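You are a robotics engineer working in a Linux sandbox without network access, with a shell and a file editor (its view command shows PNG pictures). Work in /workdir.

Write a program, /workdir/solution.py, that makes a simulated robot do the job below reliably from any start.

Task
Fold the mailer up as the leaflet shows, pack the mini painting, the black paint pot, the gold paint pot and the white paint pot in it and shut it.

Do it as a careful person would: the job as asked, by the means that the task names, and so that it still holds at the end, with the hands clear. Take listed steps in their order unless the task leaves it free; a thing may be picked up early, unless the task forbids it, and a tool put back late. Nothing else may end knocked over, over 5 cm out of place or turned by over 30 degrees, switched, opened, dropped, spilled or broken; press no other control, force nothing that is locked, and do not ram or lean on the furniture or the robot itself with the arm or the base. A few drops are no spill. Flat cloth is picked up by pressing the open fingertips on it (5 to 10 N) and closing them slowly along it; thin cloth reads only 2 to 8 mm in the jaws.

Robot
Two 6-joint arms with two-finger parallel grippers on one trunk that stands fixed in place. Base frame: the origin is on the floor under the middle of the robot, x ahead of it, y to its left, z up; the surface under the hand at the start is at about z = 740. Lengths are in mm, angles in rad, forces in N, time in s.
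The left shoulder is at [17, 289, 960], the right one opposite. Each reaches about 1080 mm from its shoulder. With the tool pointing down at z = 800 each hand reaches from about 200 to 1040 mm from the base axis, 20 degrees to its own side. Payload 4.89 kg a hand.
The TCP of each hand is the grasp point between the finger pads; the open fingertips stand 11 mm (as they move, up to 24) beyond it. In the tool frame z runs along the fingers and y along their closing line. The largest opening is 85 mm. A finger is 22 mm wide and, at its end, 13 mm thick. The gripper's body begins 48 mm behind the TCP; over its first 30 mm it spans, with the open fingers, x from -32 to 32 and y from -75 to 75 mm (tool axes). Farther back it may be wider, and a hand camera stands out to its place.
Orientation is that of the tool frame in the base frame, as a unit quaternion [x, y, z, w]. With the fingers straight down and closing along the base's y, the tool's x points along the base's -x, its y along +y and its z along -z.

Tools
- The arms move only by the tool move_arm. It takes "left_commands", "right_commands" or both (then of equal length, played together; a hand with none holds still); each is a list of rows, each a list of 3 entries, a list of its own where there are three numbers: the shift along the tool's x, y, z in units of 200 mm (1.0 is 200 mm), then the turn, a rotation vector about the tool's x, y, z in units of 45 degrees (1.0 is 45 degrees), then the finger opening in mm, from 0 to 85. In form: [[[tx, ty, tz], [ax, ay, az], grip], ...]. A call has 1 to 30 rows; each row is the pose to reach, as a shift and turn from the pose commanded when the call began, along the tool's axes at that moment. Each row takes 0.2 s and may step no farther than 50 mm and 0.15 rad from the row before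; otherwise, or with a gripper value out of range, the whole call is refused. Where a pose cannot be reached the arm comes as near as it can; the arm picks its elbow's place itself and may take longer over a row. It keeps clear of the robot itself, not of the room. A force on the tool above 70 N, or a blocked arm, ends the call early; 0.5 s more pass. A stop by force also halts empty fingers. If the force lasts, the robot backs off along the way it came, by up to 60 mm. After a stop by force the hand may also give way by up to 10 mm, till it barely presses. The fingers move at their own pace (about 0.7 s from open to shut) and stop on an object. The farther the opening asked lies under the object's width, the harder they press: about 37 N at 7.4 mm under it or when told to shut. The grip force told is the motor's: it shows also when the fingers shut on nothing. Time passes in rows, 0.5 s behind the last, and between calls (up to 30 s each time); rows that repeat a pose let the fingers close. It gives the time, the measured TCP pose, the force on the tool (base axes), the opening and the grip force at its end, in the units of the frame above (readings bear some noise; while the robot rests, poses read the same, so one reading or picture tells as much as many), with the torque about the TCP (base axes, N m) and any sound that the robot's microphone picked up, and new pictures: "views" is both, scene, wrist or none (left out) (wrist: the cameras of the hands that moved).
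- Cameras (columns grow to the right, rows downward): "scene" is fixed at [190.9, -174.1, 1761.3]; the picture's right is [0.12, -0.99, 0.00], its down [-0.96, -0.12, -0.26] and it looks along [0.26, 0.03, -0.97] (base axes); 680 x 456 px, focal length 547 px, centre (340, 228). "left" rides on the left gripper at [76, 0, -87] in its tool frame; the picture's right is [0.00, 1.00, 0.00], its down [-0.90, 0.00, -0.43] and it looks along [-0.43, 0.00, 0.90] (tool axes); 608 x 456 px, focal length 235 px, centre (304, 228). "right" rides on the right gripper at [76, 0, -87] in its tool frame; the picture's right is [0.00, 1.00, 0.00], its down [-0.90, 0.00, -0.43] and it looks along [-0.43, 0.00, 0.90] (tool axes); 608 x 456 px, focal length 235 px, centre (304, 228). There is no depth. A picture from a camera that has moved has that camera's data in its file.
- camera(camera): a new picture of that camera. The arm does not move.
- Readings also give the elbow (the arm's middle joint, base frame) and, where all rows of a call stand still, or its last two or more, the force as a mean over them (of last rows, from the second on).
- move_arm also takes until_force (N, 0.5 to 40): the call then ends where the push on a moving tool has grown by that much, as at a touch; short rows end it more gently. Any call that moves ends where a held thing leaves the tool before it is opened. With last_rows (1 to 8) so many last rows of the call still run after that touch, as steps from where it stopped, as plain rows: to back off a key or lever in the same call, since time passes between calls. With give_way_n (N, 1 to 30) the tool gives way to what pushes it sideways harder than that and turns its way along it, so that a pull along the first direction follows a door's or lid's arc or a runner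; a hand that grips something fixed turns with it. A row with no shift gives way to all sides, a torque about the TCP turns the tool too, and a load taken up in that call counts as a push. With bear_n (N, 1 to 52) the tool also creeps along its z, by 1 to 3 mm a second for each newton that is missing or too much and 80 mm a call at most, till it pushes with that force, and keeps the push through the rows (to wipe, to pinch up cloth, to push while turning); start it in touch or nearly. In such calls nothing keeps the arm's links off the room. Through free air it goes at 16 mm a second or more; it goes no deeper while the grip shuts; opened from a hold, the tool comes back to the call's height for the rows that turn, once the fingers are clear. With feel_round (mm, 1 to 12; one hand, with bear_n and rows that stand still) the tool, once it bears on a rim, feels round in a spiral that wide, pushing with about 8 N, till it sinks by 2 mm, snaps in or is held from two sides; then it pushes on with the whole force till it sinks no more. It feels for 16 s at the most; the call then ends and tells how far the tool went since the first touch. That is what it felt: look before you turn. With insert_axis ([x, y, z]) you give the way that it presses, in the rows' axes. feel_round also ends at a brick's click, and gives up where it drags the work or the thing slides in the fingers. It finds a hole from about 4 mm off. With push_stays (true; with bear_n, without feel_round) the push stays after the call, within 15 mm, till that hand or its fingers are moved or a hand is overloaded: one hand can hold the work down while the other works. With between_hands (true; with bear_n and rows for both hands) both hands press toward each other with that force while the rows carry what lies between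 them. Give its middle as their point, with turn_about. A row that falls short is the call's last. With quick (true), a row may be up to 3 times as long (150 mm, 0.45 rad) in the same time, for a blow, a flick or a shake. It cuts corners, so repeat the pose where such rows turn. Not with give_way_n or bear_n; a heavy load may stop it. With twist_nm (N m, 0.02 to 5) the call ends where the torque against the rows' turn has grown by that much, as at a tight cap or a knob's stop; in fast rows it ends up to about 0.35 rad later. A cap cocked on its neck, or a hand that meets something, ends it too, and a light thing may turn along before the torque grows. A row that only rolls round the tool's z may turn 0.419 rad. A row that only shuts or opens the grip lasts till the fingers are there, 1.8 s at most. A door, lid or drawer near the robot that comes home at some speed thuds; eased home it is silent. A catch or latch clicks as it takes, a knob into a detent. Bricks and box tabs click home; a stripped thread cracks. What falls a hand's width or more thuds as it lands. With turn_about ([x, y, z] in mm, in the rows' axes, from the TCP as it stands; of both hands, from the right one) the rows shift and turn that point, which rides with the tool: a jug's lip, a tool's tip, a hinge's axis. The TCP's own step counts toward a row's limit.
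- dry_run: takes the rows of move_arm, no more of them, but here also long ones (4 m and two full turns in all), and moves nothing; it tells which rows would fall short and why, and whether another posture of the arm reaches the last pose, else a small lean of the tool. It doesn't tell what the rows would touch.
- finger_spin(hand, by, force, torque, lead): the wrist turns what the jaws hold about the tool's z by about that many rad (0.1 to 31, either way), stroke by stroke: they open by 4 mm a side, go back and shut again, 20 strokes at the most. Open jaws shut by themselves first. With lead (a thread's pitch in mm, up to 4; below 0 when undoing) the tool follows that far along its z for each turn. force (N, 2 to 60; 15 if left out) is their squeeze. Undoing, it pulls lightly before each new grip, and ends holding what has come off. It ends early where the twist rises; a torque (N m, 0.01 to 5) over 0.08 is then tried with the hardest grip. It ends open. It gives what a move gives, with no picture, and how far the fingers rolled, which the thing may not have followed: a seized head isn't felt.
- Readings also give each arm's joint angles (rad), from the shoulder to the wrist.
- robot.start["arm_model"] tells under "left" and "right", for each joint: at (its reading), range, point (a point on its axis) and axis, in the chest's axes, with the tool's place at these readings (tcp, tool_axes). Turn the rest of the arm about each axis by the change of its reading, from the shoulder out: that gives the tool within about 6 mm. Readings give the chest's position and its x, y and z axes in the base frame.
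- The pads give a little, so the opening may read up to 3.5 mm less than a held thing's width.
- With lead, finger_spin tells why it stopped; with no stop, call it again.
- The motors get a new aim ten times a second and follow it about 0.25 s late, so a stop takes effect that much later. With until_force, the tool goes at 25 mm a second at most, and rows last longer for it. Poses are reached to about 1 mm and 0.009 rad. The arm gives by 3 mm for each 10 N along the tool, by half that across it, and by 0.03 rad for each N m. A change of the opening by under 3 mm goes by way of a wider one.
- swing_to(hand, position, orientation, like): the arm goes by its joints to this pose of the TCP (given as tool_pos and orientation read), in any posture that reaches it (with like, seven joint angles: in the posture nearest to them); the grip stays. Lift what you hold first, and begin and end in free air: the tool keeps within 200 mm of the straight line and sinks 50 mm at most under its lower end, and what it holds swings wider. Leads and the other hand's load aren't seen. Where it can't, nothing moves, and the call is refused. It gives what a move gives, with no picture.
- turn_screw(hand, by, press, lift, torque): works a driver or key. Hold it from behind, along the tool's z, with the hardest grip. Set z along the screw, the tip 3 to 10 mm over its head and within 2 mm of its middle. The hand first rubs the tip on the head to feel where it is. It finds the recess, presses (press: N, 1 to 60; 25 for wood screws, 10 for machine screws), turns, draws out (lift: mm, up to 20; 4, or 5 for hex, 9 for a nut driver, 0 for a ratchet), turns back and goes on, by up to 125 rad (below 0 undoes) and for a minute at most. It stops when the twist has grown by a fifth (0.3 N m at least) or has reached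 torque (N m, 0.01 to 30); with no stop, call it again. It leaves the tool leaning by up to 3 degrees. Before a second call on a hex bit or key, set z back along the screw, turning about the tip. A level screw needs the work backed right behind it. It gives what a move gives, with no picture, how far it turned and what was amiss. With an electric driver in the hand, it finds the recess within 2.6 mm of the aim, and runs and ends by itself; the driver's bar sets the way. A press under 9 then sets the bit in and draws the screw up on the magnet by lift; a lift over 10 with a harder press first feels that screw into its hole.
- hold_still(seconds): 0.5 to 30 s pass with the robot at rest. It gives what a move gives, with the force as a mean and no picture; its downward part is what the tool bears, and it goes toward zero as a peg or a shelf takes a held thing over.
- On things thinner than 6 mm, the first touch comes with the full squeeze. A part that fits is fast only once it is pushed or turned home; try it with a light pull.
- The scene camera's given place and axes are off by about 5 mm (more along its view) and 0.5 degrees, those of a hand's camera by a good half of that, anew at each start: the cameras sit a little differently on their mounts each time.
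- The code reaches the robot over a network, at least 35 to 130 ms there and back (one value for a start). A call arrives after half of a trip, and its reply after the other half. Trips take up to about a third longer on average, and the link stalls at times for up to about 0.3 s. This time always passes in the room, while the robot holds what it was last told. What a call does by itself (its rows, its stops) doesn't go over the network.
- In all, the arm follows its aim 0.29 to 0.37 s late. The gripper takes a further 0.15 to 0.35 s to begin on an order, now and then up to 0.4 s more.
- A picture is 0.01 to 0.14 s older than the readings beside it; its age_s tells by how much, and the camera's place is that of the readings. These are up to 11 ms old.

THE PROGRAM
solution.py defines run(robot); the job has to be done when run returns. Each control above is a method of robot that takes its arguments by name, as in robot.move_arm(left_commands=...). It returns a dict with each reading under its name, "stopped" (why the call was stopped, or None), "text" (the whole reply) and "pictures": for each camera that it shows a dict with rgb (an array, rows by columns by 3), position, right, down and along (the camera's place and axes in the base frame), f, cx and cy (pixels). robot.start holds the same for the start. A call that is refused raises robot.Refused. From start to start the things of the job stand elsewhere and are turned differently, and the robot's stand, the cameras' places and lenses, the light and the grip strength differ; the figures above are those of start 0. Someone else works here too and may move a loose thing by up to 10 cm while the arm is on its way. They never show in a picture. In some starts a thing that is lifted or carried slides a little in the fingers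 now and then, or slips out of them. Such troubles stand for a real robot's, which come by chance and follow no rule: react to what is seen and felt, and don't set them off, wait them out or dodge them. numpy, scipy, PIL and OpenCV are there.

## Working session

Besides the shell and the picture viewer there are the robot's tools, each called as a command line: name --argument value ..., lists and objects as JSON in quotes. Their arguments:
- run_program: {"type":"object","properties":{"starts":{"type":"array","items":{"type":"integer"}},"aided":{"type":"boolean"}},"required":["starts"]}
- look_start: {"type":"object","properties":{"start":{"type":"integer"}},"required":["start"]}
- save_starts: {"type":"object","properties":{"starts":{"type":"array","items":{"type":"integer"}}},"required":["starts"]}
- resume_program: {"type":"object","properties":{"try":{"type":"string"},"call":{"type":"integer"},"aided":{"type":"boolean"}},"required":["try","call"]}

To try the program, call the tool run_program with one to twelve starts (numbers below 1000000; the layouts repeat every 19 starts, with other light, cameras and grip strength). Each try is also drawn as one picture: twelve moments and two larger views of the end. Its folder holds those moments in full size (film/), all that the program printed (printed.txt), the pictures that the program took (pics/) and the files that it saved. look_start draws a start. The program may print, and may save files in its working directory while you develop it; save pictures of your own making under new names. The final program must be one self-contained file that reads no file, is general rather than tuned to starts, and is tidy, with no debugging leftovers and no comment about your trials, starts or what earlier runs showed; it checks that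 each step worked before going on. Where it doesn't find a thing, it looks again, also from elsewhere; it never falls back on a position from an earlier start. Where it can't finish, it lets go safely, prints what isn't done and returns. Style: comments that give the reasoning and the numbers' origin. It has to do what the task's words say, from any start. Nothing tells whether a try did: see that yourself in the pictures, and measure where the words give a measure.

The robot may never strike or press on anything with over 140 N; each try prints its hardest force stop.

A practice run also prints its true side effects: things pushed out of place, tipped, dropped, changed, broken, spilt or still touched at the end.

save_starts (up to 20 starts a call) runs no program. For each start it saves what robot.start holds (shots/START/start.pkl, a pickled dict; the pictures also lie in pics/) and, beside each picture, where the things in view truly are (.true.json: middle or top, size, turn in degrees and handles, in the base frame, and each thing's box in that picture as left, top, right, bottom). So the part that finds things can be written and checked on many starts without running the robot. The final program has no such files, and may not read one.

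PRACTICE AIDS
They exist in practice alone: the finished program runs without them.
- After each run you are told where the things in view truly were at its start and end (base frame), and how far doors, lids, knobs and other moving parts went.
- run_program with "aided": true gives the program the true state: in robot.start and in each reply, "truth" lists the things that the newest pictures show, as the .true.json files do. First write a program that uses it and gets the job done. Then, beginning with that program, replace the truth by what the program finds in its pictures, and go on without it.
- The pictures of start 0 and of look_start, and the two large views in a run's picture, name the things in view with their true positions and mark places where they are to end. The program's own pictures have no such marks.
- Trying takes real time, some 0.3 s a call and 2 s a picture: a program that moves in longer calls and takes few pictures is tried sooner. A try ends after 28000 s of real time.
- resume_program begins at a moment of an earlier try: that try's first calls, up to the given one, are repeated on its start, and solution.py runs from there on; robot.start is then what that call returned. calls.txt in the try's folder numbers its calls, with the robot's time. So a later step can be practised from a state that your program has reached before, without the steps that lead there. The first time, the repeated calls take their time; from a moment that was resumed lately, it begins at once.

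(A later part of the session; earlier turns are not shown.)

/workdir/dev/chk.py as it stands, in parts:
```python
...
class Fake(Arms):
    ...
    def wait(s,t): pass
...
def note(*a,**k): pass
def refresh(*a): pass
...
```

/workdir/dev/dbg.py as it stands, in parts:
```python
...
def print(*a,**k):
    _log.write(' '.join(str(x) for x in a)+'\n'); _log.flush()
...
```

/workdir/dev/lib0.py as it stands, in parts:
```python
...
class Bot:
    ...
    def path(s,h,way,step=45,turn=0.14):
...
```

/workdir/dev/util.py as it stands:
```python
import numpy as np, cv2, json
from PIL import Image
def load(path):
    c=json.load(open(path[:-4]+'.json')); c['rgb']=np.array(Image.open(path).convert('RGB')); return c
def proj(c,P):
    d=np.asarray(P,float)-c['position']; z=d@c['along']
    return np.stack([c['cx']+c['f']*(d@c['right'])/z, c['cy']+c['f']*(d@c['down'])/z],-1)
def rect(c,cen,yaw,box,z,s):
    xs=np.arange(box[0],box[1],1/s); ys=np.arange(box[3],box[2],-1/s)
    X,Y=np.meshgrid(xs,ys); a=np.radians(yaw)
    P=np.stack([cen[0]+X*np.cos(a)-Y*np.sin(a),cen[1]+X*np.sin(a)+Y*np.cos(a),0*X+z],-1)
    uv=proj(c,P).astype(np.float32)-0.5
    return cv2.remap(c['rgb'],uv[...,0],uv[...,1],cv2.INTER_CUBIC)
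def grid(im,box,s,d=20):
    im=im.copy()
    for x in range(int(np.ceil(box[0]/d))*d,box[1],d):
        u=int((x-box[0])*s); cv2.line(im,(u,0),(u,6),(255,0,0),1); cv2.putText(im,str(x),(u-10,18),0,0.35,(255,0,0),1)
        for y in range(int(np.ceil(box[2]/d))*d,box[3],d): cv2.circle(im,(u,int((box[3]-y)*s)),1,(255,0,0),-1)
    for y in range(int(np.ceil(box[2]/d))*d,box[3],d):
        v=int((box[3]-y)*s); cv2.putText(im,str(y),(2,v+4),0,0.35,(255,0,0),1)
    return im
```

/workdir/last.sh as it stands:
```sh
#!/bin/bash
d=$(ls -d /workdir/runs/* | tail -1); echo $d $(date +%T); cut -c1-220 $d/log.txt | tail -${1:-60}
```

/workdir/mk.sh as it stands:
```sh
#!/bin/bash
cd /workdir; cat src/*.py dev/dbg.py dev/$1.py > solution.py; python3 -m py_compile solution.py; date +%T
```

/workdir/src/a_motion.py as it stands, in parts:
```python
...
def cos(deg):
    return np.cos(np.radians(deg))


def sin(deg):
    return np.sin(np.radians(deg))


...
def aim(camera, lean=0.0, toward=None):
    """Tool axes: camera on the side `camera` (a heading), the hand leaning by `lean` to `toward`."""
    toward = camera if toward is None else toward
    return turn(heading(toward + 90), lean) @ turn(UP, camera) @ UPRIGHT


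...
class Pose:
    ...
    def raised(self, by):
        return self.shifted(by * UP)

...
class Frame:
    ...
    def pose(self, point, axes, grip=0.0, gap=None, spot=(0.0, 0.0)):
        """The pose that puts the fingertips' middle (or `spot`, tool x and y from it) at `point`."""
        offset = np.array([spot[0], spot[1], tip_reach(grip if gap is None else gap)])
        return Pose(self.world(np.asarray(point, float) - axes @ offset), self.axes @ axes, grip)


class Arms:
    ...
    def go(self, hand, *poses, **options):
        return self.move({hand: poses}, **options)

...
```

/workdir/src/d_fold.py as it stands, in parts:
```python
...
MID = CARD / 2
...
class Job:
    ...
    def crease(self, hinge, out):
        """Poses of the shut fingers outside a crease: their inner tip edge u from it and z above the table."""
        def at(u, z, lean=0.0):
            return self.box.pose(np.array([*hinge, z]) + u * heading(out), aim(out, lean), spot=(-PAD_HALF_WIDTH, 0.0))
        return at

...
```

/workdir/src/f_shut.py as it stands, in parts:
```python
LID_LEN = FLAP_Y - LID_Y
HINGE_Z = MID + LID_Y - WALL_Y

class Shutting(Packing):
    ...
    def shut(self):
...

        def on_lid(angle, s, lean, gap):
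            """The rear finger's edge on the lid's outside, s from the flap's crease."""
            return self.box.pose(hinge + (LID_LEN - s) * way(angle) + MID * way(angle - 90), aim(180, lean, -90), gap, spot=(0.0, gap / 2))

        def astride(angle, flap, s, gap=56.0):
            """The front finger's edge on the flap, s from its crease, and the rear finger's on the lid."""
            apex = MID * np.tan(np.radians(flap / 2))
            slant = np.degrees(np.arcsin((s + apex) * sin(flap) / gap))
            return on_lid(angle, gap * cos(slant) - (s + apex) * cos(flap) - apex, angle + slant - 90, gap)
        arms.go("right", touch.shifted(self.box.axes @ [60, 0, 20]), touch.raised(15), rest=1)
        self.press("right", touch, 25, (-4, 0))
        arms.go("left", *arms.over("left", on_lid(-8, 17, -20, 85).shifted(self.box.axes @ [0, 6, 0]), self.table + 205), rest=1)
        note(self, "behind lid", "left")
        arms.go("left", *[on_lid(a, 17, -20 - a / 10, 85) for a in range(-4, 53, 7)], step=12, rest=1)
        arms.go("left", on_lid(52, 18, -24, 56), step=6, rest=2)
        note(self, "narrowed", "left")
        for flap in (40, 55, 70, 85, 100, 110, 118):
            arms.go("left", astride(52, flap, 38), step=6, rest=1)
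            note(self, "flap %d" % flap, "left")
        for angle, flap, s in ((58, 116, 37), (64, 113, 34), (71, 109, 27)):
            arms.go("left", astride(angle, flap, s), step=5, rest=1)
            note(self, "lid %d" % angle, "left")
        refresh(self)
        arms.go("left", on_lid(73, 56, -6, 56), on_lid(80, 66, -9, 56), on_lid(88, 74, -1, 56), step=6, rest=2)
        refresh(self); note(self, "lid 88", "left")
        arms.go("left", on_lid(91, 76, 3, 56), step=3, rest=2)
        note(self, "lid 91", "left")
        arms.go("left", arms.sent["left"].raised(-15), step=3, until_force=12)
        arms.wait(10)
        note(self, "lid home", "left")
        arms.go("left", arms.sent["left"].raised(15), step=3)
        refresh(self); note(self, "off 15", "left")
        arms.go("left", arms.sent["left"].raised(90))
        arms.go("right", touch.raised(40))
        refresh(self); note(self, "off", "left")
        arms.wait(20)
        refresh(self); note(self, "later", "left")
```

```bash
cd /workdir; ./last.sh 80
```

```text
/workdir/runs/038_start32 12:40:46
373s #3 press: F=90 B=90 Lid=1 T=38 lw=90 rw=90 @[505 306 741]-90.0 t0 | r tip[ 94.6 -12.   54.8] err[ 0.1 -0.1  3.9] F[ 0.4 -1.1  6.2] g50.1
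374s #4 press: F=90 B=90 Lid=1 T=38 lw=90 rw=90 @[505 307 741]-90.0 t0 | r tip[ 93.4 -11.9  54.6] err[ 0.2  0.4 12.4] F[ 5.7 -1.5 22.4] g51.3
377s #5 behind lid: F=90 B=90 Lid=1 T=38 lw=90 rw=90 @[505 307 741]-90.0 t0 | l tip[ -8.4  28.9 152.8] err[ 1.6 -1.5  0.4] F[ 0.5 -0.7 -0.1] g84.9
382s #7 narrowed: F=90 B=91 Lid=50 T=38 lw=90 rw=90 @[505 307 741]-90.0 t0 | l tip[ -9.6 -38.9 120.2] err[ 0.5 -1.4  1. ] F[-0.2  0.5  2.1] g56.4
383s #8 flap 40: F=90 B=91 Lid=49 T=43 lw=90 rw=90 @[505 307 741]-90.0 t0 | l tip[ -8.9 -38.2 113.2] err[ 1.2 -0.7  1. ] F[-0.7  1.4  1.3] g56.4
384s #9 flap 55: F=90 Lid=49 T=56 lw=90 rw=90 @[505 307 741]-90.0 t0 | l tip[ -8.6 -36.9 107.8] err[ 1.5 -1.2  1.5] F[ 0.  -0.6  0.7] g56.4
386s #10 flap 70: F=90 Lid=49 T=70 lw=90 rw=90 @[505 307 741]-90.0 t0 | l tip[ -9.  -33.  101.4] err[ 1.  -1.   1.1] F[ 0.9 -0.1  1.6] g56.4
387s #11 flap 85: F=90 Lid=50 T=82 lw=90 rw=90 @[505 307 741]-90.0 t0 | l tip[ -9.3 -28.1  94.8] err[ 0.8 -1.9  0.7] F[ 0.4 -1.7  1.4] g56.6
388s #12 flap 100: F=90 B=91 Lid=49 T=97 lw=90 rw=90 @[505 307 741]-90.0 t0 | l tip[ -9.2 -20.   89. ] err[ 0.8 -1.7  1. ] F[ 0.8 -2.1  2. ] g56.6
390s #13 flap 110: F=90 B=91 Lid=49 T=106 lw=90 rw=90 @[505 307 741]-90.0 t0 | l tip[ -9.4 -13.9  84.9] err[ 0.7 -1.6  0.7] F[-2.2 -1.8  3.3] g56.9
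391s #14 flap 118: F=90 B=91 Lid=48 T=114 lw=90 rw=90 @[506 307 741]-90.0 t0 | l tip[-9.2 -8.7 82.6] err[ 0.8 -1.7  1.1] F[-0.5 -2.4  3.4] g56.9
392s #15 lid 58: F=90 B=91 Lid=53 T=113 lw=90 rw=90 @[506 307 741]-90.0 t0 | l tip[ -8.8 -11.4  77.6] err[ 1.3 -0.8  1.4] F[-1.7 -1.4  2.5] g56.9
394s #16 lid 64: F=90 B=91 Lid=57 T=111 lw=90 rw=90 @[506 307 741]-90.0 t0 | l tip[ -8.8 -14.1  74.2] err[ 1.2 -0.5  2.4] F[-0.   2.4  1.9] g58.3
395s #17 lid 71: F=90 B=91 Lid=63 T=107 lw=90 rw=90 @[506 307 741]-90.0 t0 | l tip[ -9.1 -16.9  69.9] err[ 0.9 -0.5  2.4] F[0.1 1.4 5.2] g58.3
   STOP 21 stopped in row 4 (left hand): the held thing left the tool; the commanded pose is now the measured one
399s #25 lid 88: F=87 B=83 Lid=82 T=108 lw=90 rw=90 @[513 310 742]-91.0 t0 | l tip[-10.4  -1.   65.6] err[-0.4  0.3  5.4] F[-0.5 -5.1 14.1] g60.1
400s #26 lid 91: F=87 B=83 Lid=86 T=108 lw=90 rw=90 @[513 310 742]-91.0 t1 | l tip[-10.4  -0.8  61.6] err[-0.4 -1.1  4.8] F[-0.4 -6.7 12.7] g59.5
413s #28 lid home: F=87 B=83 Lid=90 T=108 lw=90 rw=90 @[516 310 743]-91.0 t2 | l tip[-10.5   2.4  57.7] err[-0.5  1.1  0. ] F[-0.5 -5.4 12.7] g59.7
   STOP 29 stopped in row 5 (left hand): the held thing left the tool; the commanded pose is now the measured one
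416s #33 off 15: F=87 B=83 Lid=85 T=89 lw=90 rw=90 @[522 310 741]-91.0 t0 | l tip[-10.4  -0.   71.2] err[-0.4 -0.  -0.4] F[-0.1 -0.2 -0.2] g55.5
418s #38 off: F=87 Lid=85 T=89 lw=90 rw=90 @[522 310 741]-91.0 t0 | l tip[ -9.9  -0.  162.5] err[ 0.1 -0.   0.9] F[ 1.  -0.3 -0.1] g55.5
439s #42 later: F=87 Lid=85 T=89 lw=90 rw=90 @[522 310 741]-91.0 t0 | l tip[ -9.9  -0.  162.5] err[ 0.1 -0.   0.9] F[-0.1  0.  -0. ] g55.5
441s #46 after: F=87 B=83 Lid=85 T=89 lw=90 rw=90 @[522 310 741]-91.0 t0
```

```bash
cd /workdir; python3 - <<'E'
s=open('/workdir/src/f_shut.py').read()
i=s.index('        def on_lid'); j=s.index('        arms.go("right", touch.shifted')
s=s[:i]+'''        def on_lid(angle, s, lean, gap):
            """The rear finger's edge on the lid's outside, s from the flap's crease."""
            point = hinge + (LID_LEN - s) * way(angle) + (MID - SINK) * way(angle - 90)
            return self.box.pose(point, aim(180, lean, -90), gap, spot=(0.0, gap / 2))

        def astride(angle, flap, s, gap=56.0):
            """The front finger's edge on the flap, s from its crease, and the rear finger's on the lid."""
            along, under = s * cos(flap) + MID * sin(flap), s * sin(flap) - MID * cos(flap) + MID - SINK
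            slant = np.degrees(np.arcsin(under / gap))
            return on_lid(angle, gap * cos(slant) - along, angle + slant - 90, gap)
'''+s[j:]
s=s.replace("HINGE_Z = MID","SINK = 3.5\nHINGE_Z = MID")
i=s.index('        for angle, flap, s in'); j=s.index('        refresh(self); note(self, "off 15"')
s=s[:i]+'''        for angle, flap, s in ((58, 116, 36), (64, 113, 32), (70, 109, 26)):
            arms.go("left", astride(angle, flap, s), step=5, rest=1)
            note(self, "lid %d" % angle, "left")
        refresh(self)
        arms.go("left", on_lid(72, 57, 3, 66), on_lid(74, 57, -5, 85), step=6, rest=2)
        note(self, "opened", "left")
        arms.go("left", on_lid(82, 57, -8, 85), on_lid(90, 57, -10, 85), step=4, rest=2)
        refresh(self); note(self, "lid 90", "left")
        arms.go("left", on_lid(70, 57, -10, 85).raised(10), on_lid(70, 40, 0, 0).raised(10), rest=2)
        refresh(self); note(self, "lifted", "left")
        arms.go("left", on_lid(80, 25, 0, 0))
        arms.go("left", arms.sent["left"].raised(-25), step=3, until_force=12)
        arms.wait(10)
        refresh(self); note(self, "lid home", "left")
        arms.go("left", arms.sent["left"].raised(15), step=3)
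'''+s[j:]
open('/workdir/src/f_shut.py','w').write(s)
E
./mk.sh m6
```

```text
12:41:31
```

resume_program --try "036_start32" --call 191 --aided true

```text
start 32: the program ran to its end; ended at 443 s after 52 calls; force stops 0; side effects: none; picture: runs/039_start32/film.png
truly, at the start (base frame, mm): mailer middle [538.0, 237.0, 741.0], turned -95.0 degrees; mini painting middle [524.0, -117.0, 754.0], turned 170.0 degrees; mailer inside top [542.0, 236.0, 743.0], turned -95.0 degrees; black paint pot middle [631.0, -82.0, 758.0], turned 158.0 degrees; gold paint pot middle [612.0, -158.0, 758.0], turned 167.0 degrees; white paint pot middle [593.0, -233.0, 758.0], turned 176.0 degrees; mailer front wall middle [460.0, 244.0, 741.0], turned to 0.0 degrees (shut 90.0, open 0.0); mailer back wall middle [617.0, 230.0, 741.0], turned to -0.0 degrees (shut 90.0, open 0.0); mailer right front ear middle [451.0, 134.0, 741.0], turned to -0.0 degrees (shut 90.0, open 0.0); mailer left front ear middle [470.0, 353.0, 741.0], turned to -0.0 degrees (shut 90.0, open 0.0); mailer right outer wall middle [528.0, 119.0, 741.0], turned to -0.0 degrees (shut 90.0, open 0.0); mailer left outer wall middle [548.0, 355.0, 741.0], turned to -0.0 degrees (shut 90.0, open 0.0); mailer right wall top middle [525.0, 88.0, 741.0], turned to -0.0 degrees (shut 90.0, open 0.0); mailer left wall top middle [551.0, 386.0, 741.0], turned to -0.0 degrees (shut 90.0, open 0.0); mailer right back ear middle [606.0, 121.0, 741.0], turned to 0.0 degrees (shut 90.0, open 0.0); mailer left back ear middle [625.0, 339.0, 741.0], turned to 0.0 degrees (shut 90.0, open 0.0)
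truly, at the end (base frame, mm): mailer middle [506.0, 308.0, 741.0], turned -90.0 degrees; mini painting middle [524.0, -117.0, 754.0], turned 170.0 degrees; black paint pot middle [631.0, -82.0, 758.0], turned 158.0 degrees; mailer left wall top middle [506.0, 396.0, 797.0], turned to 86.6 degrees (shut 90.0, open 0.0); mailer right wall top middle [505.0, 221.0, 797.0], turned to 85.9 degrees (shut 90.0, open 0.0); mailer left outer wall middle [506.0, 399.0, 769.0], turned to 89.5 degrees (shut 90.0, open 0.0); mailer left inner wall middle [506.0, 392.0, 770.0], turned to 92.6 degrees (shut 90.0, open 0.0); mailer right outer wall middle [505.0, 217.0, 769.0], turned to 89.5 degrees (shut 90.0, open 0.0); mailer right lid wing middle [506.0, 229.0, 774.0], turned to 89.5 degrees (shut 90.0, open 0.0); mailer lid middle [506.0, 308.0, 794.0], turned to 91.5 degrees (shut 90.0, open 0.0); mailer front wall middle [454.0, 308.0, 769.0], turned to 89.0 degrees (shut 90.0, open 0.0); small goods board middle [563.0, -147.0, 743.0], turned 166.0 degrees; mailer tuck flap middle [457.0, 308.0, 768.0], turned to 88.0 degrees (shut 90.0, open 0.0); mailer back wall middle [556.0, 308.0, 769.0], turned to 91.1 degrees (shut 90.0, open 0.0); mailer leaflet middle [836.0, -124.0, 873.0], turned -86.0 degrees
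truly, parts that move: mailer front wall turns from 90 (shut) to 0 (open) degrees: 0 at the start, 0 to 89.8 on the way, 89 at the end; mailer back wall turns from 90 (shut) to 0 (open) degrees: -0 at the start, -0 to 91.4 on the way, 91.1 at the end; mailer right front ear turns from 90 (shut) to 0 (open) degrees: -0 at the start, -0 to -0 on the way, -0 at the end; mailer left front ear turns from 90 (shut) to 0 (open) degrees: -0 at the start, -0 to 89.4 on the way, 89.4 at the end; mailer right outer wall turns from 90 (shut) to 0 (open) degrees: -0 at the start, -0 to 90.5 on the way, 89.5 at the end; mailer left outer wall turns from 90 (shut) to 0 (open) degrees: -0 at the start, -0 to 89.5 on the way, 89.5 at the end; mailer right wall top turns from 90 (shut) to 0 (open) degrees: -0 at the start, -0 to 85.9 on the way, 85.9 at the end; mailer left wall top turns from 90 (shut) to 0 (open) degrees: -0 at the start, -0 to 86.7 on the way, 86.6 at the end
```

```bash
cd /workdir; ./last.sh 80
```

```text
/workdir/runs/039_start32 12:45:52
373s #3 press: F=90 B=90 Lid=1 T=38 lw=90 rw=90 @[505 306 741]-90.0 t0 | r tip[ 94.6 -12.   54.8] err[ 0.1 -0.1  3.9] F[ 0.4 -1.1  6.2] g50.1
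374s #4 press: F=90 B=90 Lid=1 T=38 lw=90 rw=90 @[505 307 741]-90.0 t0 | r tip[ 93.5 -12.1  54.6] err[ 0.3  0.2 12.5] F[ 4.9 -1.3 22.1] g50.9
377s #5 behind lid: F=90 B=90 Lid=1 T=38 lw=90 rw=90 @[505 307 741]-90.0 t0 | l tip[ -8.5  25.2 154. ] err[ 1.5 -1.6  1. ] F[ 0.5 -0.7 -0.1] g84.9
382s #7 narrowed: F=90 B=91 Lid=52 T=38 lw=90 rw=90 @[505 307 741]-90.0 t0 | l tip[ -9.3 -41.2 117.8] err[ 0.8 -1.5  1.3] F[0.1 0.5 2.1] g56.5
383s #8 flap 40: F=90 B=91 Lid=52 T=38 lw=90 rw=90 @[505 307 741]-90.0 t0 | l tip[ -9.2 -39.6 111.2] err[ 0.9 -1.6  0.9] F[-0.7  1.2  2.1] g56.5
384s #9 flap 55: F=90 Lid=52 T=49 lw=90 rw=90 @[505 307 741]-90.0 t0 | l tip[ -9.3 -37.2 105.5] err[ 0.7 -1.3  1.2] F[0.5 0.8 1.5] g56.5
386s #10 flap 70: F=90 Lid=52 T=63 lw=90 rw=90 @[505 307 741]-90.0 t0 | l tip[ -9.3 -33.5  99.1] err[ 0.8 -1.5  1. ] F[ 0.8 -0.7  0.5] g56.5
387s #11 flap 85: F=90 Lid=52 T=78 lw=90 rw=90 @[505 307 741]-90.0 t0 | l tip[ -9.3 -28.   93. ] err[ 0.7 -2.   1.2] F[-0.7 -1.8  1.8] g56.6
388s #12 flap 100: F=90 B=91 Lid=52 T=94 lw=90 rw=90 @[505 307 741]-90.0 t0 | l tip[ -9.5 -20.1  87.1] err[ 0.5 -2.   1.2] F[-0.1 -3.8  4. ] g57.4
390s #13 flap 110: F=90 B=91 Lid=52 T=104 lw=90 rw=90 @[506 307 741]-90.0 t0 | l tip[ -9.3 -14.   85. ] err[ 0.8 -1.9  2.7] F[-1.6 -3.4  6.3] g58.4
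392s #14 flap 118: F=90 B=91 Lid=52 T=117 lw=90 rw=90 @[506 307 741]-90.0 t0 | l tip[-9.4 -7.7 82.7] err[ 0.6 -0.9  2.9] F[-0.5 -0.4  6.7] g59.3
393s #15 lid 58: F=90 B=91 Lid=57 T=115 lw=90 rw=90 @[506 307 741]-90.0 t0 | l tip[ -9.2 -11.   78.2] err[ 0.9 -1.   3.3] F[-2.7 -0.9  5.7] g58.6
394s #16 lid 64: F=90 B=91 Lid=62 T=112 lw=90 rw=90 @[506 307 741]-90.0 t0 | l tip[ -9.1 -13.6  73.8] err[ 1.  -0.5  3.2] F[-1.9 -1.5  7.2] g58.1
396s #17 lid 70: F=90 B=91 Lid=67 T=107 lw=90 rw=90 @[506 307 741]-90.0 t0 | l tip[ -9.4 -17.1  70.2] err[ 0.7 -1.1  3.2] F[-0.5 -1.1  5.2] g58.1
398s #21 opened: F=90 B=91 Lid=72 T=103 lw=90 rw=90 @[505 308 741]-90.0 t0 | l tip[ -9.6 -32.1  71.9] err[0.4 0.1 2.1] F[-0.1  4.   3.9] g85.9
399s #25 lid 90: F=89 B=91 Lid=91 T=88 lw=90 rw=90 @[505 308 741]-90.0 t0 | l tip[ -9.7 -33.7  64. ] err[ 0.4 -0.8  2.2] F[-1.1  1.5  5.1] g85.1
401s #29 lifted: F=89 B=91 Lid=91 T=88 lw=90 @[505 308 741]-90.0 t0 | l tip[-9.1 -7.7 85.9] err[ 1.  -2.4  1. ] F[-0.3  0.3  0.2] g0.0
415s #35 lid home: F=89 B=91 Lid=92 T=88 lw=90 @[505 308 741]-90.0 t0 | l tip[ -8.8 -23.5  54.1] err[ 1.3 -1.1 -0.1] F[-0.4  0.2  3. ] g0.0
417s #39 off 15: F=89 B=91 Lid=92 T=88 lw=90 rw=90 @[506 308 741]-90.0 t0 | l tip[ -8.8 -23.2  68.3] err[ 1.3 -0.8 -0.9] F[ 0.  -0.1 -0.1] g0.0
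420s #44 off: F=89 B=91 Lid=92 T=88 lw=90 rw=90 @[506 308 741]-90.0 t0 | l tip[ -8.9 -22.2 159. ] err[ 1.2  0.2 -0.2] F[ 0.  -0.4 -0.6] g0.0
440s #48 later: F=89 B=91 Lid=92 T=88 lw=90 rw=90 @[506 308 741]-90.0 t0 | l tip[ -8.9 -22.2 159. ] err[ 1.2  0.2 -0.2] F[-0.  0. -0.] g0.0
443s #52 after: F=89 B=91 Lid=92 T=88 rw=90 @[506 308 741]-90.0 t0
```

View /workdir/runs/039_start32/film.png

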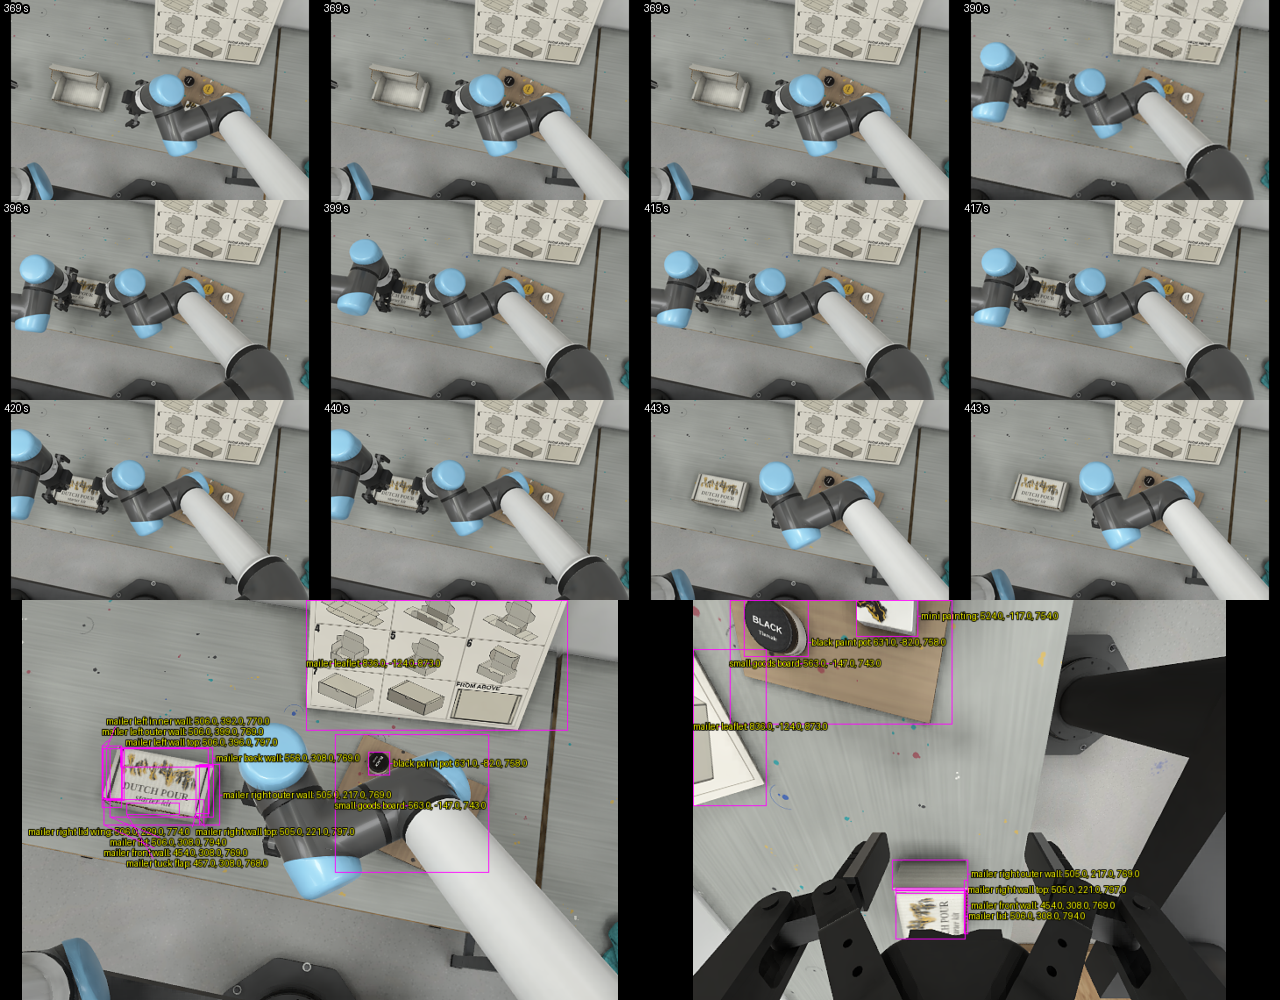

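```bash
cd /workdir; python3 - <<'E'
import cv2,numpy as np
ims=[cv2.resize(cv2.imread(f'shots/{i}/pics/000_scene.png'),(408,274),interpolation=cv2.INTER_AREA) for i in range(19)]
for i,m in enumerate(ims): cv2.putText(m,str(i),(5,20),0,0.7,(0,0,255),2)
ims.append(ims[0]*0)
cv2.imwrite('tmp/a.png',np.vstack([np.hstack(ims[r*4:r*4+4]) for r in range(5)]))
E
```

```text
(no output)
```

View /workdir/tmp/a.png

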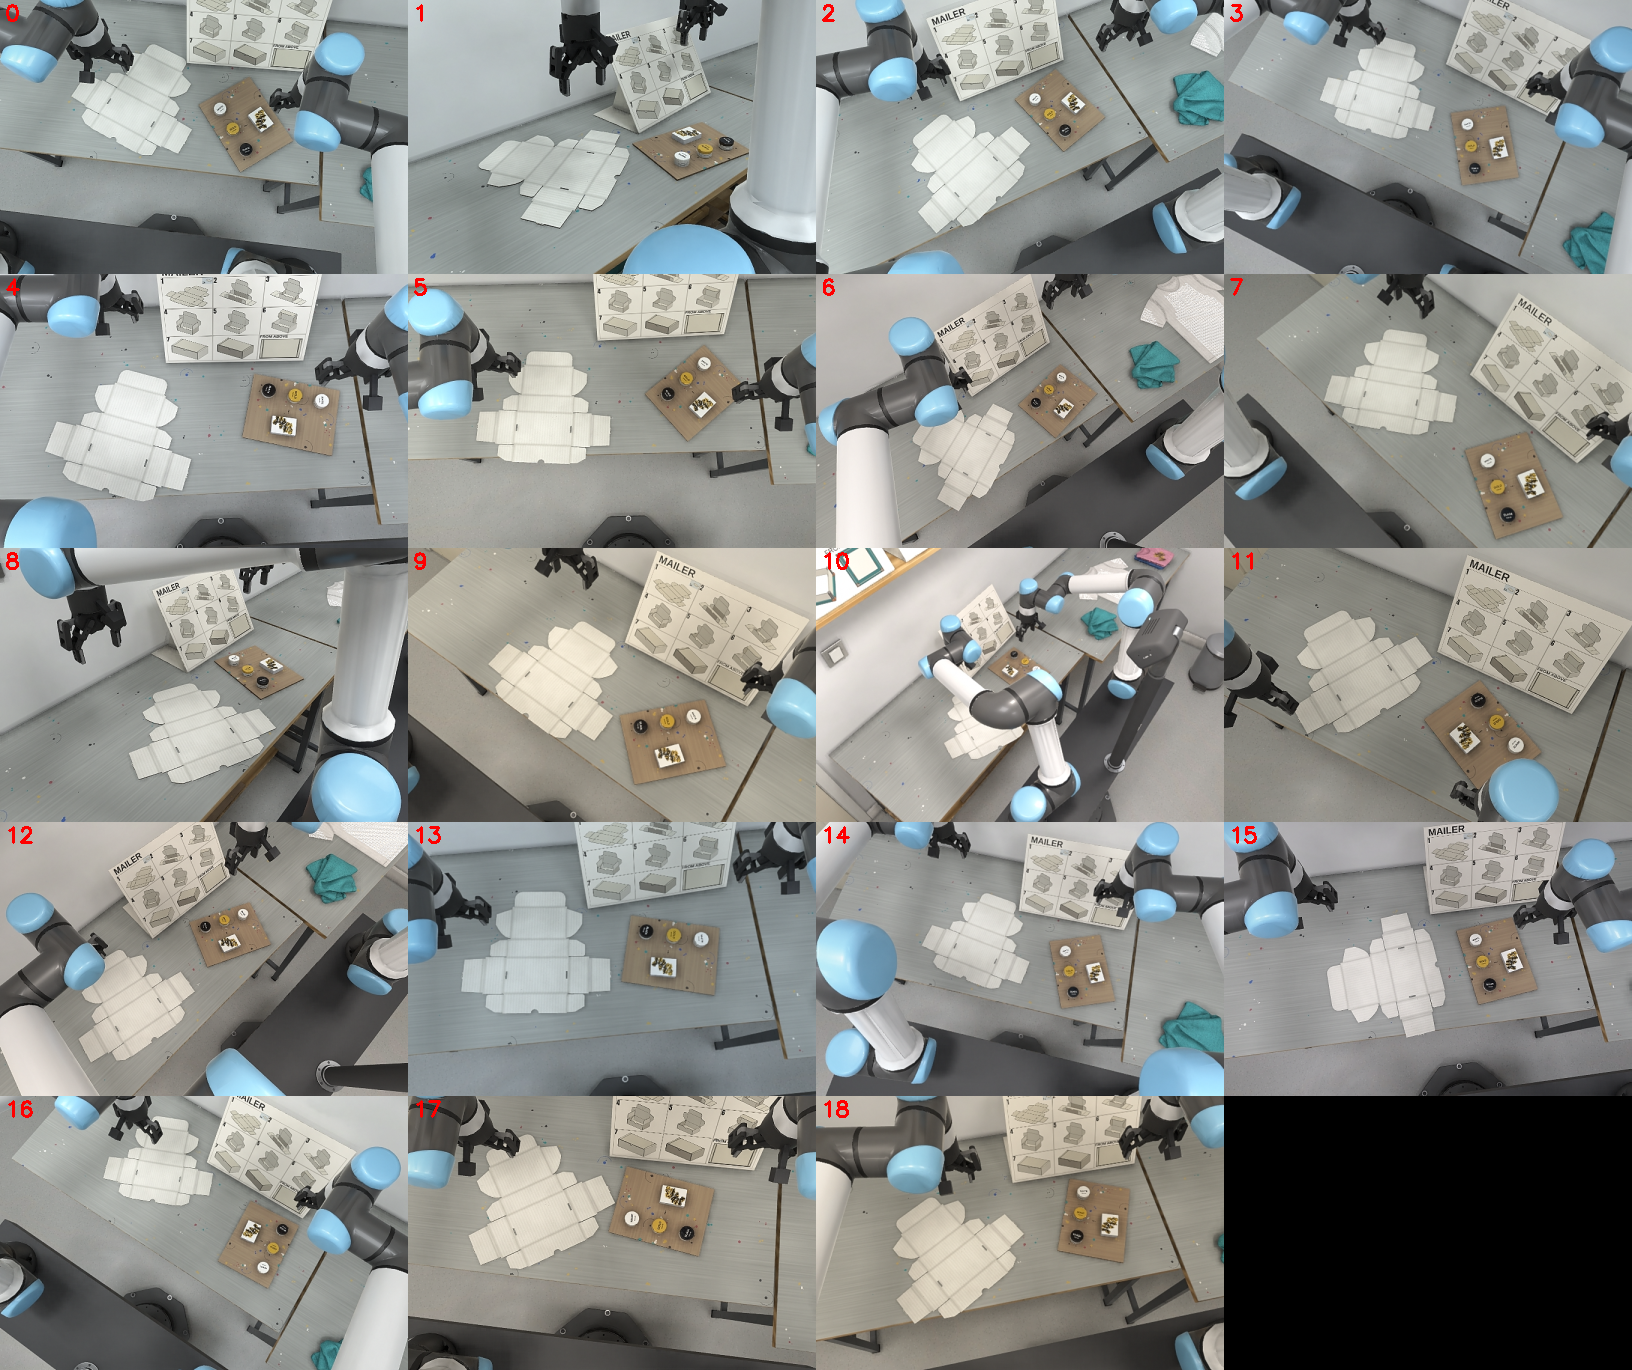

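```bash
cd /workdir; cat dev/lay.py | head -40; python3 - <<'E'
import json,glob,numpy as np,pickle
for i in range(19):
    T={}
    for f in glob.glob(f'shots/{i}/pics/*.true.json'):
        for t in json.load(open(f))['things']: T[t['name']]=t
    g=lambda n:(np.array(T[n]['centre'][:2]).astype(int).tolist(),int(T[n]['yaw'])) if n in T else None
    s=pickle.load(open(f'shots/{i}/start.pkl','rb'))
    print(i,g('mailer'),'board',g('small goods board'),'leaf',g('mailer leaflet'),'paint',g('mini painting'),'L',np.array(s['left_tool_pos']).astype(int),'R',np.array(s['right_tool_pos']).astype(int), int(s['pictures']['left']['f']))
print(T['mailer leaflet'], [n for n in T if not n.startswith('mailer ')])
E
```

```text
import json,glob,numpy as np
L={}
for s in range(19):
    T={}
    for f in glob.glob(f'/workdir/shots/{s}/pics/*.true.json'):
        d=json.load(open(f)); d=d if isinstance(d,list) else d.get('things',d.get('truth'))
        for t in d: T[t['name']]=t
    L[s]=T
def corners(t):
    c=t.get('centre'); a=np.radians(t['yaw']); sx,sy=t['size'][:2]
    R=np.array([[np.cos(a),-np.sin(a)],[np.sin(a),np.cos(a)]])
    return np.array([c[:2]+R@np.array([i*sx/2,j*sy/2]) for i,j in((1,1),(1,-1),(-1,-1),(-1,1))])
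if __name__=='__main__':
  for s,T in L.items():
    m=T.get('mailer'); o=f"{s:2d} m {m['centre'][:2] if m else None} {m['yaw'] if m else None}"
    for k in ('small goods board','mailer leaflet'):
        if k in T:
            C=corners(T[k]); i=np.argsort(-C[:,1])[:2]; o+=f" | {k[-7:]} {C[i].round().astype(int).tolist()}"
        else: o+=' | -'
    print(o)
0 ([518, 117], -112) board ([528, -259], -53) leaf None paint ([540, -307], -49) L [ 547  120 1015] R [ 495 -362  983] 234
1 ([579, 161], -60) board None leaf ([727, -283], -84) paint ([497, -165], -7) L [534 168 986] R [ 632 -334  974] 234
2 ([474, 134], -70) board ([578, -227], -75) leaf None paint ([570, -275], -71) L [ 660  157 1030] R [ 596 -392  992] 234
3 ([463, 204], -80) board None leaf None paint ([501, -254], -53) L [584 265 987] R [ 599 -276 1058] 234
4 ([423, 306], -108) board ([521, -204], 165) leaf ([788, -50], -92) paint ([483, -173], 169) L [ 700  255 1017] R [ 506 -241 1070] 234
5 ([538, 280], -94) board ([644, -204], -141) leaf None paint ([596, -216], -137) L [ 616  343 1037] R [ 541 -271 1029] 234
6 ([423, 220], -60) board None leaf ([753, -77], -84) paint ([389, -158], -162) L [ 526  194 1051] R [ 616 -256 1081] 234
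7 ([456, 247], -58) board ([505, -198], -31) leaf ([780, -97], -92) paint ([533, -238], -27) L [622 302 993] R [ 642 -298  985] 234
8 ([447, 303], -114) board ([523, -75], -106) leaf ([795, -105], -90) paint ([492, -113], -102) L [ 623  462 1040] R [ 557  -56 1051] 234
9 ([458, 198], -91) board ([537, -185], -134) leaf ([834, -101], -86) paint ([491, -204], -130) L [ 651  225 1039] R [ 638 -309 1023] 234
10 ([461, 171], -112) board ([564, -196], 84) leaf ([831, -196], -87) paint ([588, -153], 88) L [636 129 999] R [ 552 -246  972] 234
11 ([813, 201], -30) board ([817, -162], 153) leaf None paint ([787, -124], 157) L [613 265 994] R [ 606 -223 1011] 234
12 ([484, 292], -100) board None leaf None paint ([442, -122], 160) L [ 604  297 1004] R [ 514 -223 1057] 234
13 ([538, 237], -95) board None leaf None paint ([524, -117], 170) L [610 348 989] R [ 645 -313 1021] 234
14 ([460, 235], -98) board ([487, -172], -69) leaf ([774, -95], -88) paint ([484, -221], -65) L [712 352 984] R [ 640 -193  997] 234
15 ([552, 179], 6) board ([555, -119], -83) leaf ([841, -133], -90) paint ([541, -166], -79) L [ 644  376 1079] R [ 566 -179 1009] 234
16 ([602, 218], -67) board ([585, -240], 94) leaf None paint ([602, -194], 98) L [ 615  237 1001] R [ 656 -312 1025] 234
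17 ([470, 204], -58) board None leaf None paint ([577, -155], -5) L [561 287 996] R [ 590 -274 1070] 234
18 ([437, 237], -59) board ([509, -194], -113) leaf ([782, -174], -91) paint ([474, -228], -109) L [ 520  206 1076] R [ 535 -266 1041] 234
{'name': 'mailer leaflet', 'centre': [782.0, -174.0, 873.0], 'size': [420.0, 193.0, 265.0], 'yaw': -91.0, 'tilt': 0, 'foot_top_z': [740.0, 1005.0], 'box': [0, 246, 232, 450]} ['mailer', 'mini painting', 'black paint pot', 'gold paint pot', 'white paint pot', 'small goods board']
```

```bash
cd /workdir; ls runs/036_start32/pics/*.png | tr '\n' ' '; ls runs/032_start32/pics/*.png | tr '\n' ' '
```

```text
runs/036_start32/pics/178_scene.png runs/036_start32/pics/179_scene.png runs/036_start32/pics/182_left.png runs/036_start32/pics/183_right.png runs/036_start32/pics/184_scene.png runs/036_start32/pics/186_scene.png runs/036_start32/pics/198_left.png runs/036_start32/pics/199_right.png runs/036_start32/pics/200_scene.png runs/036_start32/pics/202_left.png runs/036_start32/pics/203_right.png runs/036_start32/pics/204_scene.png runs/036_start32/pics/207_scene.png runs/036_start32/pics/218_left.png runs/036_start32/pics/219_right.png runs/036_start32/pics/220_scene.png runs/036_start32/pics/222_left.png runs/036_start32/pics/223_right.png runs/036_start32/pics/224_scene.png runs/036_start32/pics/228_scene.png runs/032_start32/pics/000_left.png runs/032_start32/pics/000_right.png runs/032_start32/pics/000_scene.png runs/032_start32/pics/001_scene.png runs/032_start32/pics/018_scene.png runs/032_start32/pics/030_scene.png runs/032_start32/pics/063_scene.png runs/032_start32/pics/072_scene.png runs/032_start32/pics/086_left.png runs/032_start32/pics/087_right.png runs/032_start32/pics/088_scene.png runs/032_start32/pics/111_left.png runs/032_start32/pics/112_right.png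 runs/032_start32/pics/113_scene.png runs/032_start32/pics/126_left.png runs/032_start32/pics/127_right.png runs/032_start32/pics/128_scene.png runs/032_start32/pics/134_left.png runs/032_start32/pics/135_right.png runs/032_start32/pics/136_scene.png runs/032_start32/pics/150_left.png runs/032_start32/pics/151_right.png runs/032_start32/pics/152_scene.png runs/032_start32/pics/159_left.png runs/032_start32/pics/160_right.png runs/032_start32/pics/161_scene.png runs/032_start32/pics/167_left.png runs/032_start32/pics/168_right.png runs/032_start32/pics/169_scene.png 
```

```bash
cd /workdir; python3 - <<'E'
import cv2,numpy as np
f=['032_start32/pics/000_left','032_start32/pics/087_right','032_start32/pics/167_left','036_start32/pics/223_right']
ims=[cv2.imread(f'runs/{n}.png') for n in f]
cv2.imwrite('tmp/a.png',np.vstack([np.hstack(ims[:2]),np.hstack(ims[2:])]))
E
```

```text
(no output)
```

View /workdir/tmp/a.png

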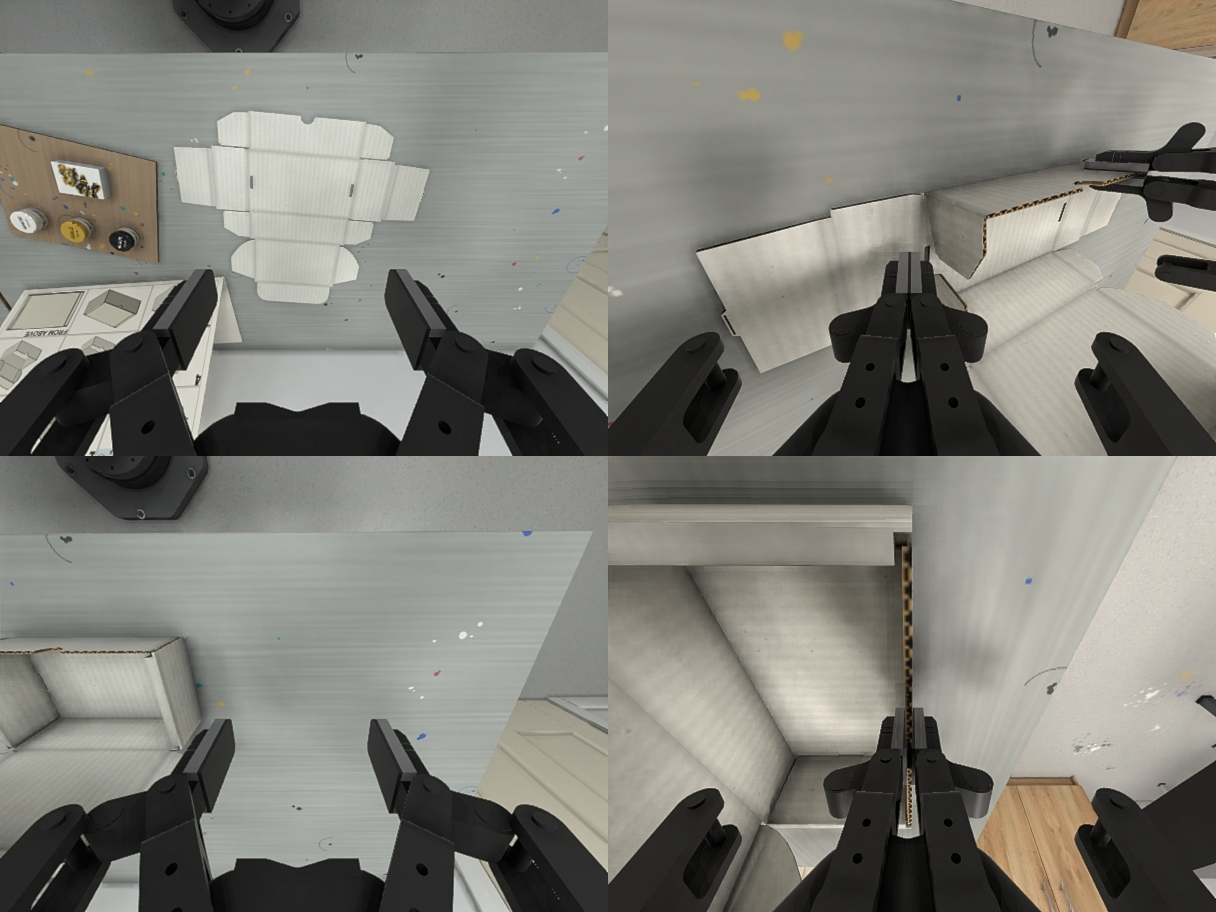

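```bash
cd /workdir; cat shots/3/pics/000_left.json; cat > /tmp/a.py <<'E'
import sys; sys.path.insert(0,'dev')
from util import *; from lay import L
box=(-225,225,-125,270); s=2
ims=[]
for i in range(19):
    c=load(f'shots/{i}/pics/000_left.png'); m=L[i]['mailer']
    for k in ('position','right','down','along'): c[k]=np.array(c[k])
    im=rect(c,m['centre'],m['yaw'],box,742.8,s).astype(np.float32); g=im.mean(2)
    ok=cv2.erode((cv2.morphologyEx((g<75).astype(np.uint8),cv2.MORPH_OPEN,np.ones((9,9)))==0).astype(np.uint8),np.ones((21,21)))
    ims.append((im/np.median(g[440:640,300:600]),ok))
def mean(Hs):
    W=0;S=0
    for (im,ok),H in zip(ims,Hs):
        w=cv2.warpPerspective(ok.astype(np.float32),H,ok.shape[::-1],flags=cv2.WARP_INVERSE_MAP|cv2.INTER_LINEAR)[...,None]
        S=S+w*cv2.warpPerspective(im,H,ok.shape[::-1],flags=cv2.WARP_INVERSE_MAP|cv2.INTER_LINEAR); W=W+w
    return (S/np.maximum(W,1e-3)).astype(np.float32)
Hs=[np.eye(3,dtype=np.float32) for _ in ims]
for it in range(3):
    M=mean(Hs).mean(2); hp=lambda g:cv2.GaussianBlur(g,(0,0),[4,2,1.5][it])-cv2.GaussianBlur(g,(0,0),15)
    near=cv2.dilate((cv2.GaussianBlur(M,(0,0),3)>0.88).astype(np.uint8),np.ones((31,31)))
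    for k,(im,ok) in enumerate(ims):
        try: _,Hs[k]=cv2.findTransformECC(hp(M),hp(np.clip(im.mean(2),0.65,1.1)),Hs[k],cv2.MOTION_HOMOGRAPHY,(3,40,1e-5),ok*near,1)
        except Exception as e: print(k,'fail')
    A=np.mean(Hs,0); Hs=[(H@np.linalg.inv(A)).astype(np.float32) for H in Hs]
M=mean(Hs); np.save('tmp/meanblank.npy',M)
o=np.clip((M-0.5)*450,0,255).astype(np.uint8); o=cv2.resize(o,None,fx=1.5,fy=1.5)
Image.fromarray(grid(o,box,3)).save('tmp/a.png')
E
python3 /tmp/a.py
```

```text
{"position": [507.3, 265.2, 1074.3], "right": [-0.0004, 1.0, -0.0015], "down": [0.9025, 0.001, 0.4307], "along": [0.4307, -0.0012, -0.9025], "f": 234.8, "cx": 304.0, "cy": 228.0, "age_s": 0.045}0 fail
1 fail
2 fail
3 fail
4 fail
5 fail
6 fail
7 fail
8 fail
9 fail
10 fail
11 fail
12 fail
13 fail
14 fail
15 fail
16 fail
17 fail
18 fail
0 fail
1 fail
2 fail
3 fail
4 fail
5 fail
6 fail
7 fail
8 fail
9 fail
10 fail
11 fail
12 fail
13 fail
14 fail
15 fail
16 fail
17 fail
18 fail
0 fail
1 fail
2 fail
3 fail
4 fail
5 fail
6 fail
7 fail
8 fail
9 fail
10 fail
11 fail
12 fail
13 fail
14 fail
15 fail
16 fail
17 fail
18 fail/tmp/a.py:10: RuntimeWarning: divide by zero encountered in divide
  ims.append((im/np.median(g[440:640,300:600]),ok))
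/tmp/a.py:10: RuntimeWarning: invalid value encountered in divide
  ims.append((im/np.median(g[440:640,300:600]),ok))
/tmp/a.py:26: RuntimeWarning: invalid value encountered in cast
  o=np.clip((M-0.5)*450,0,255).astype(np.uint8); o=cv2.resize(o,None,fx=1.5,fy=1.5)
```

View /workdir/tmp/a.png

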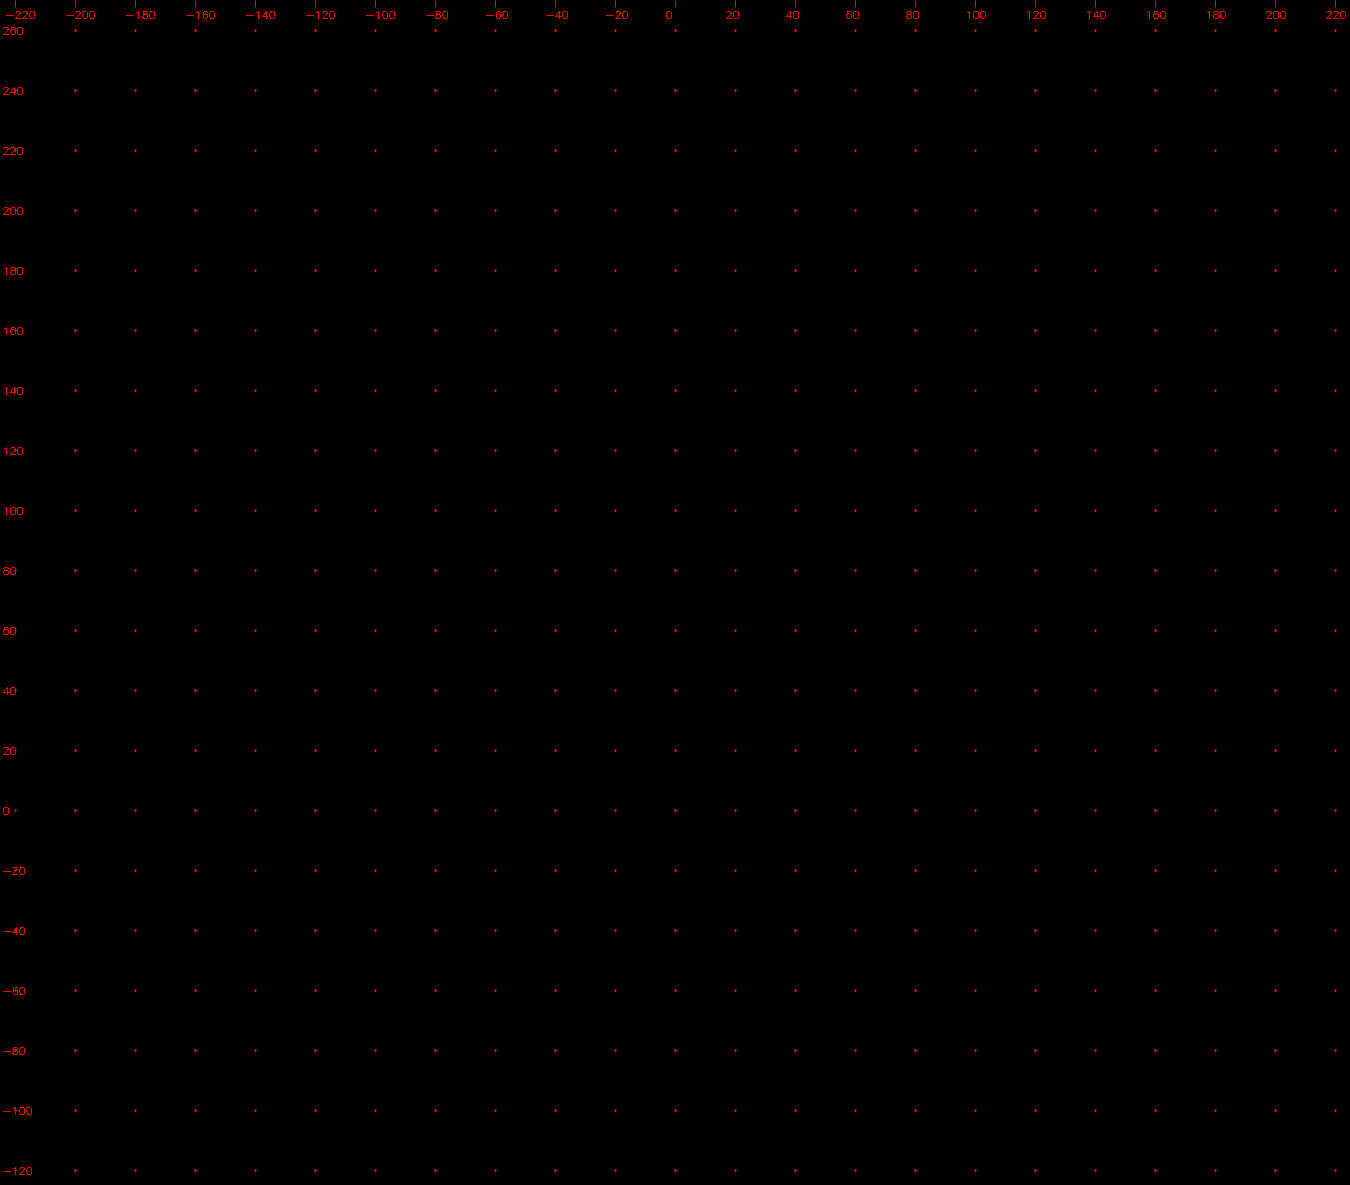

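```bash
cd /workdir; sed -i 's|    ims.append((im/np.median|    if np.median(g[440:640,300:600])<120: continue\n    ims.append((im/np.median|; s/print(k,.fail.)/print(k,"fail",end=" ")/' /tmp/a.py; python3 /tmp/a.py
```

```text
(no output)
```

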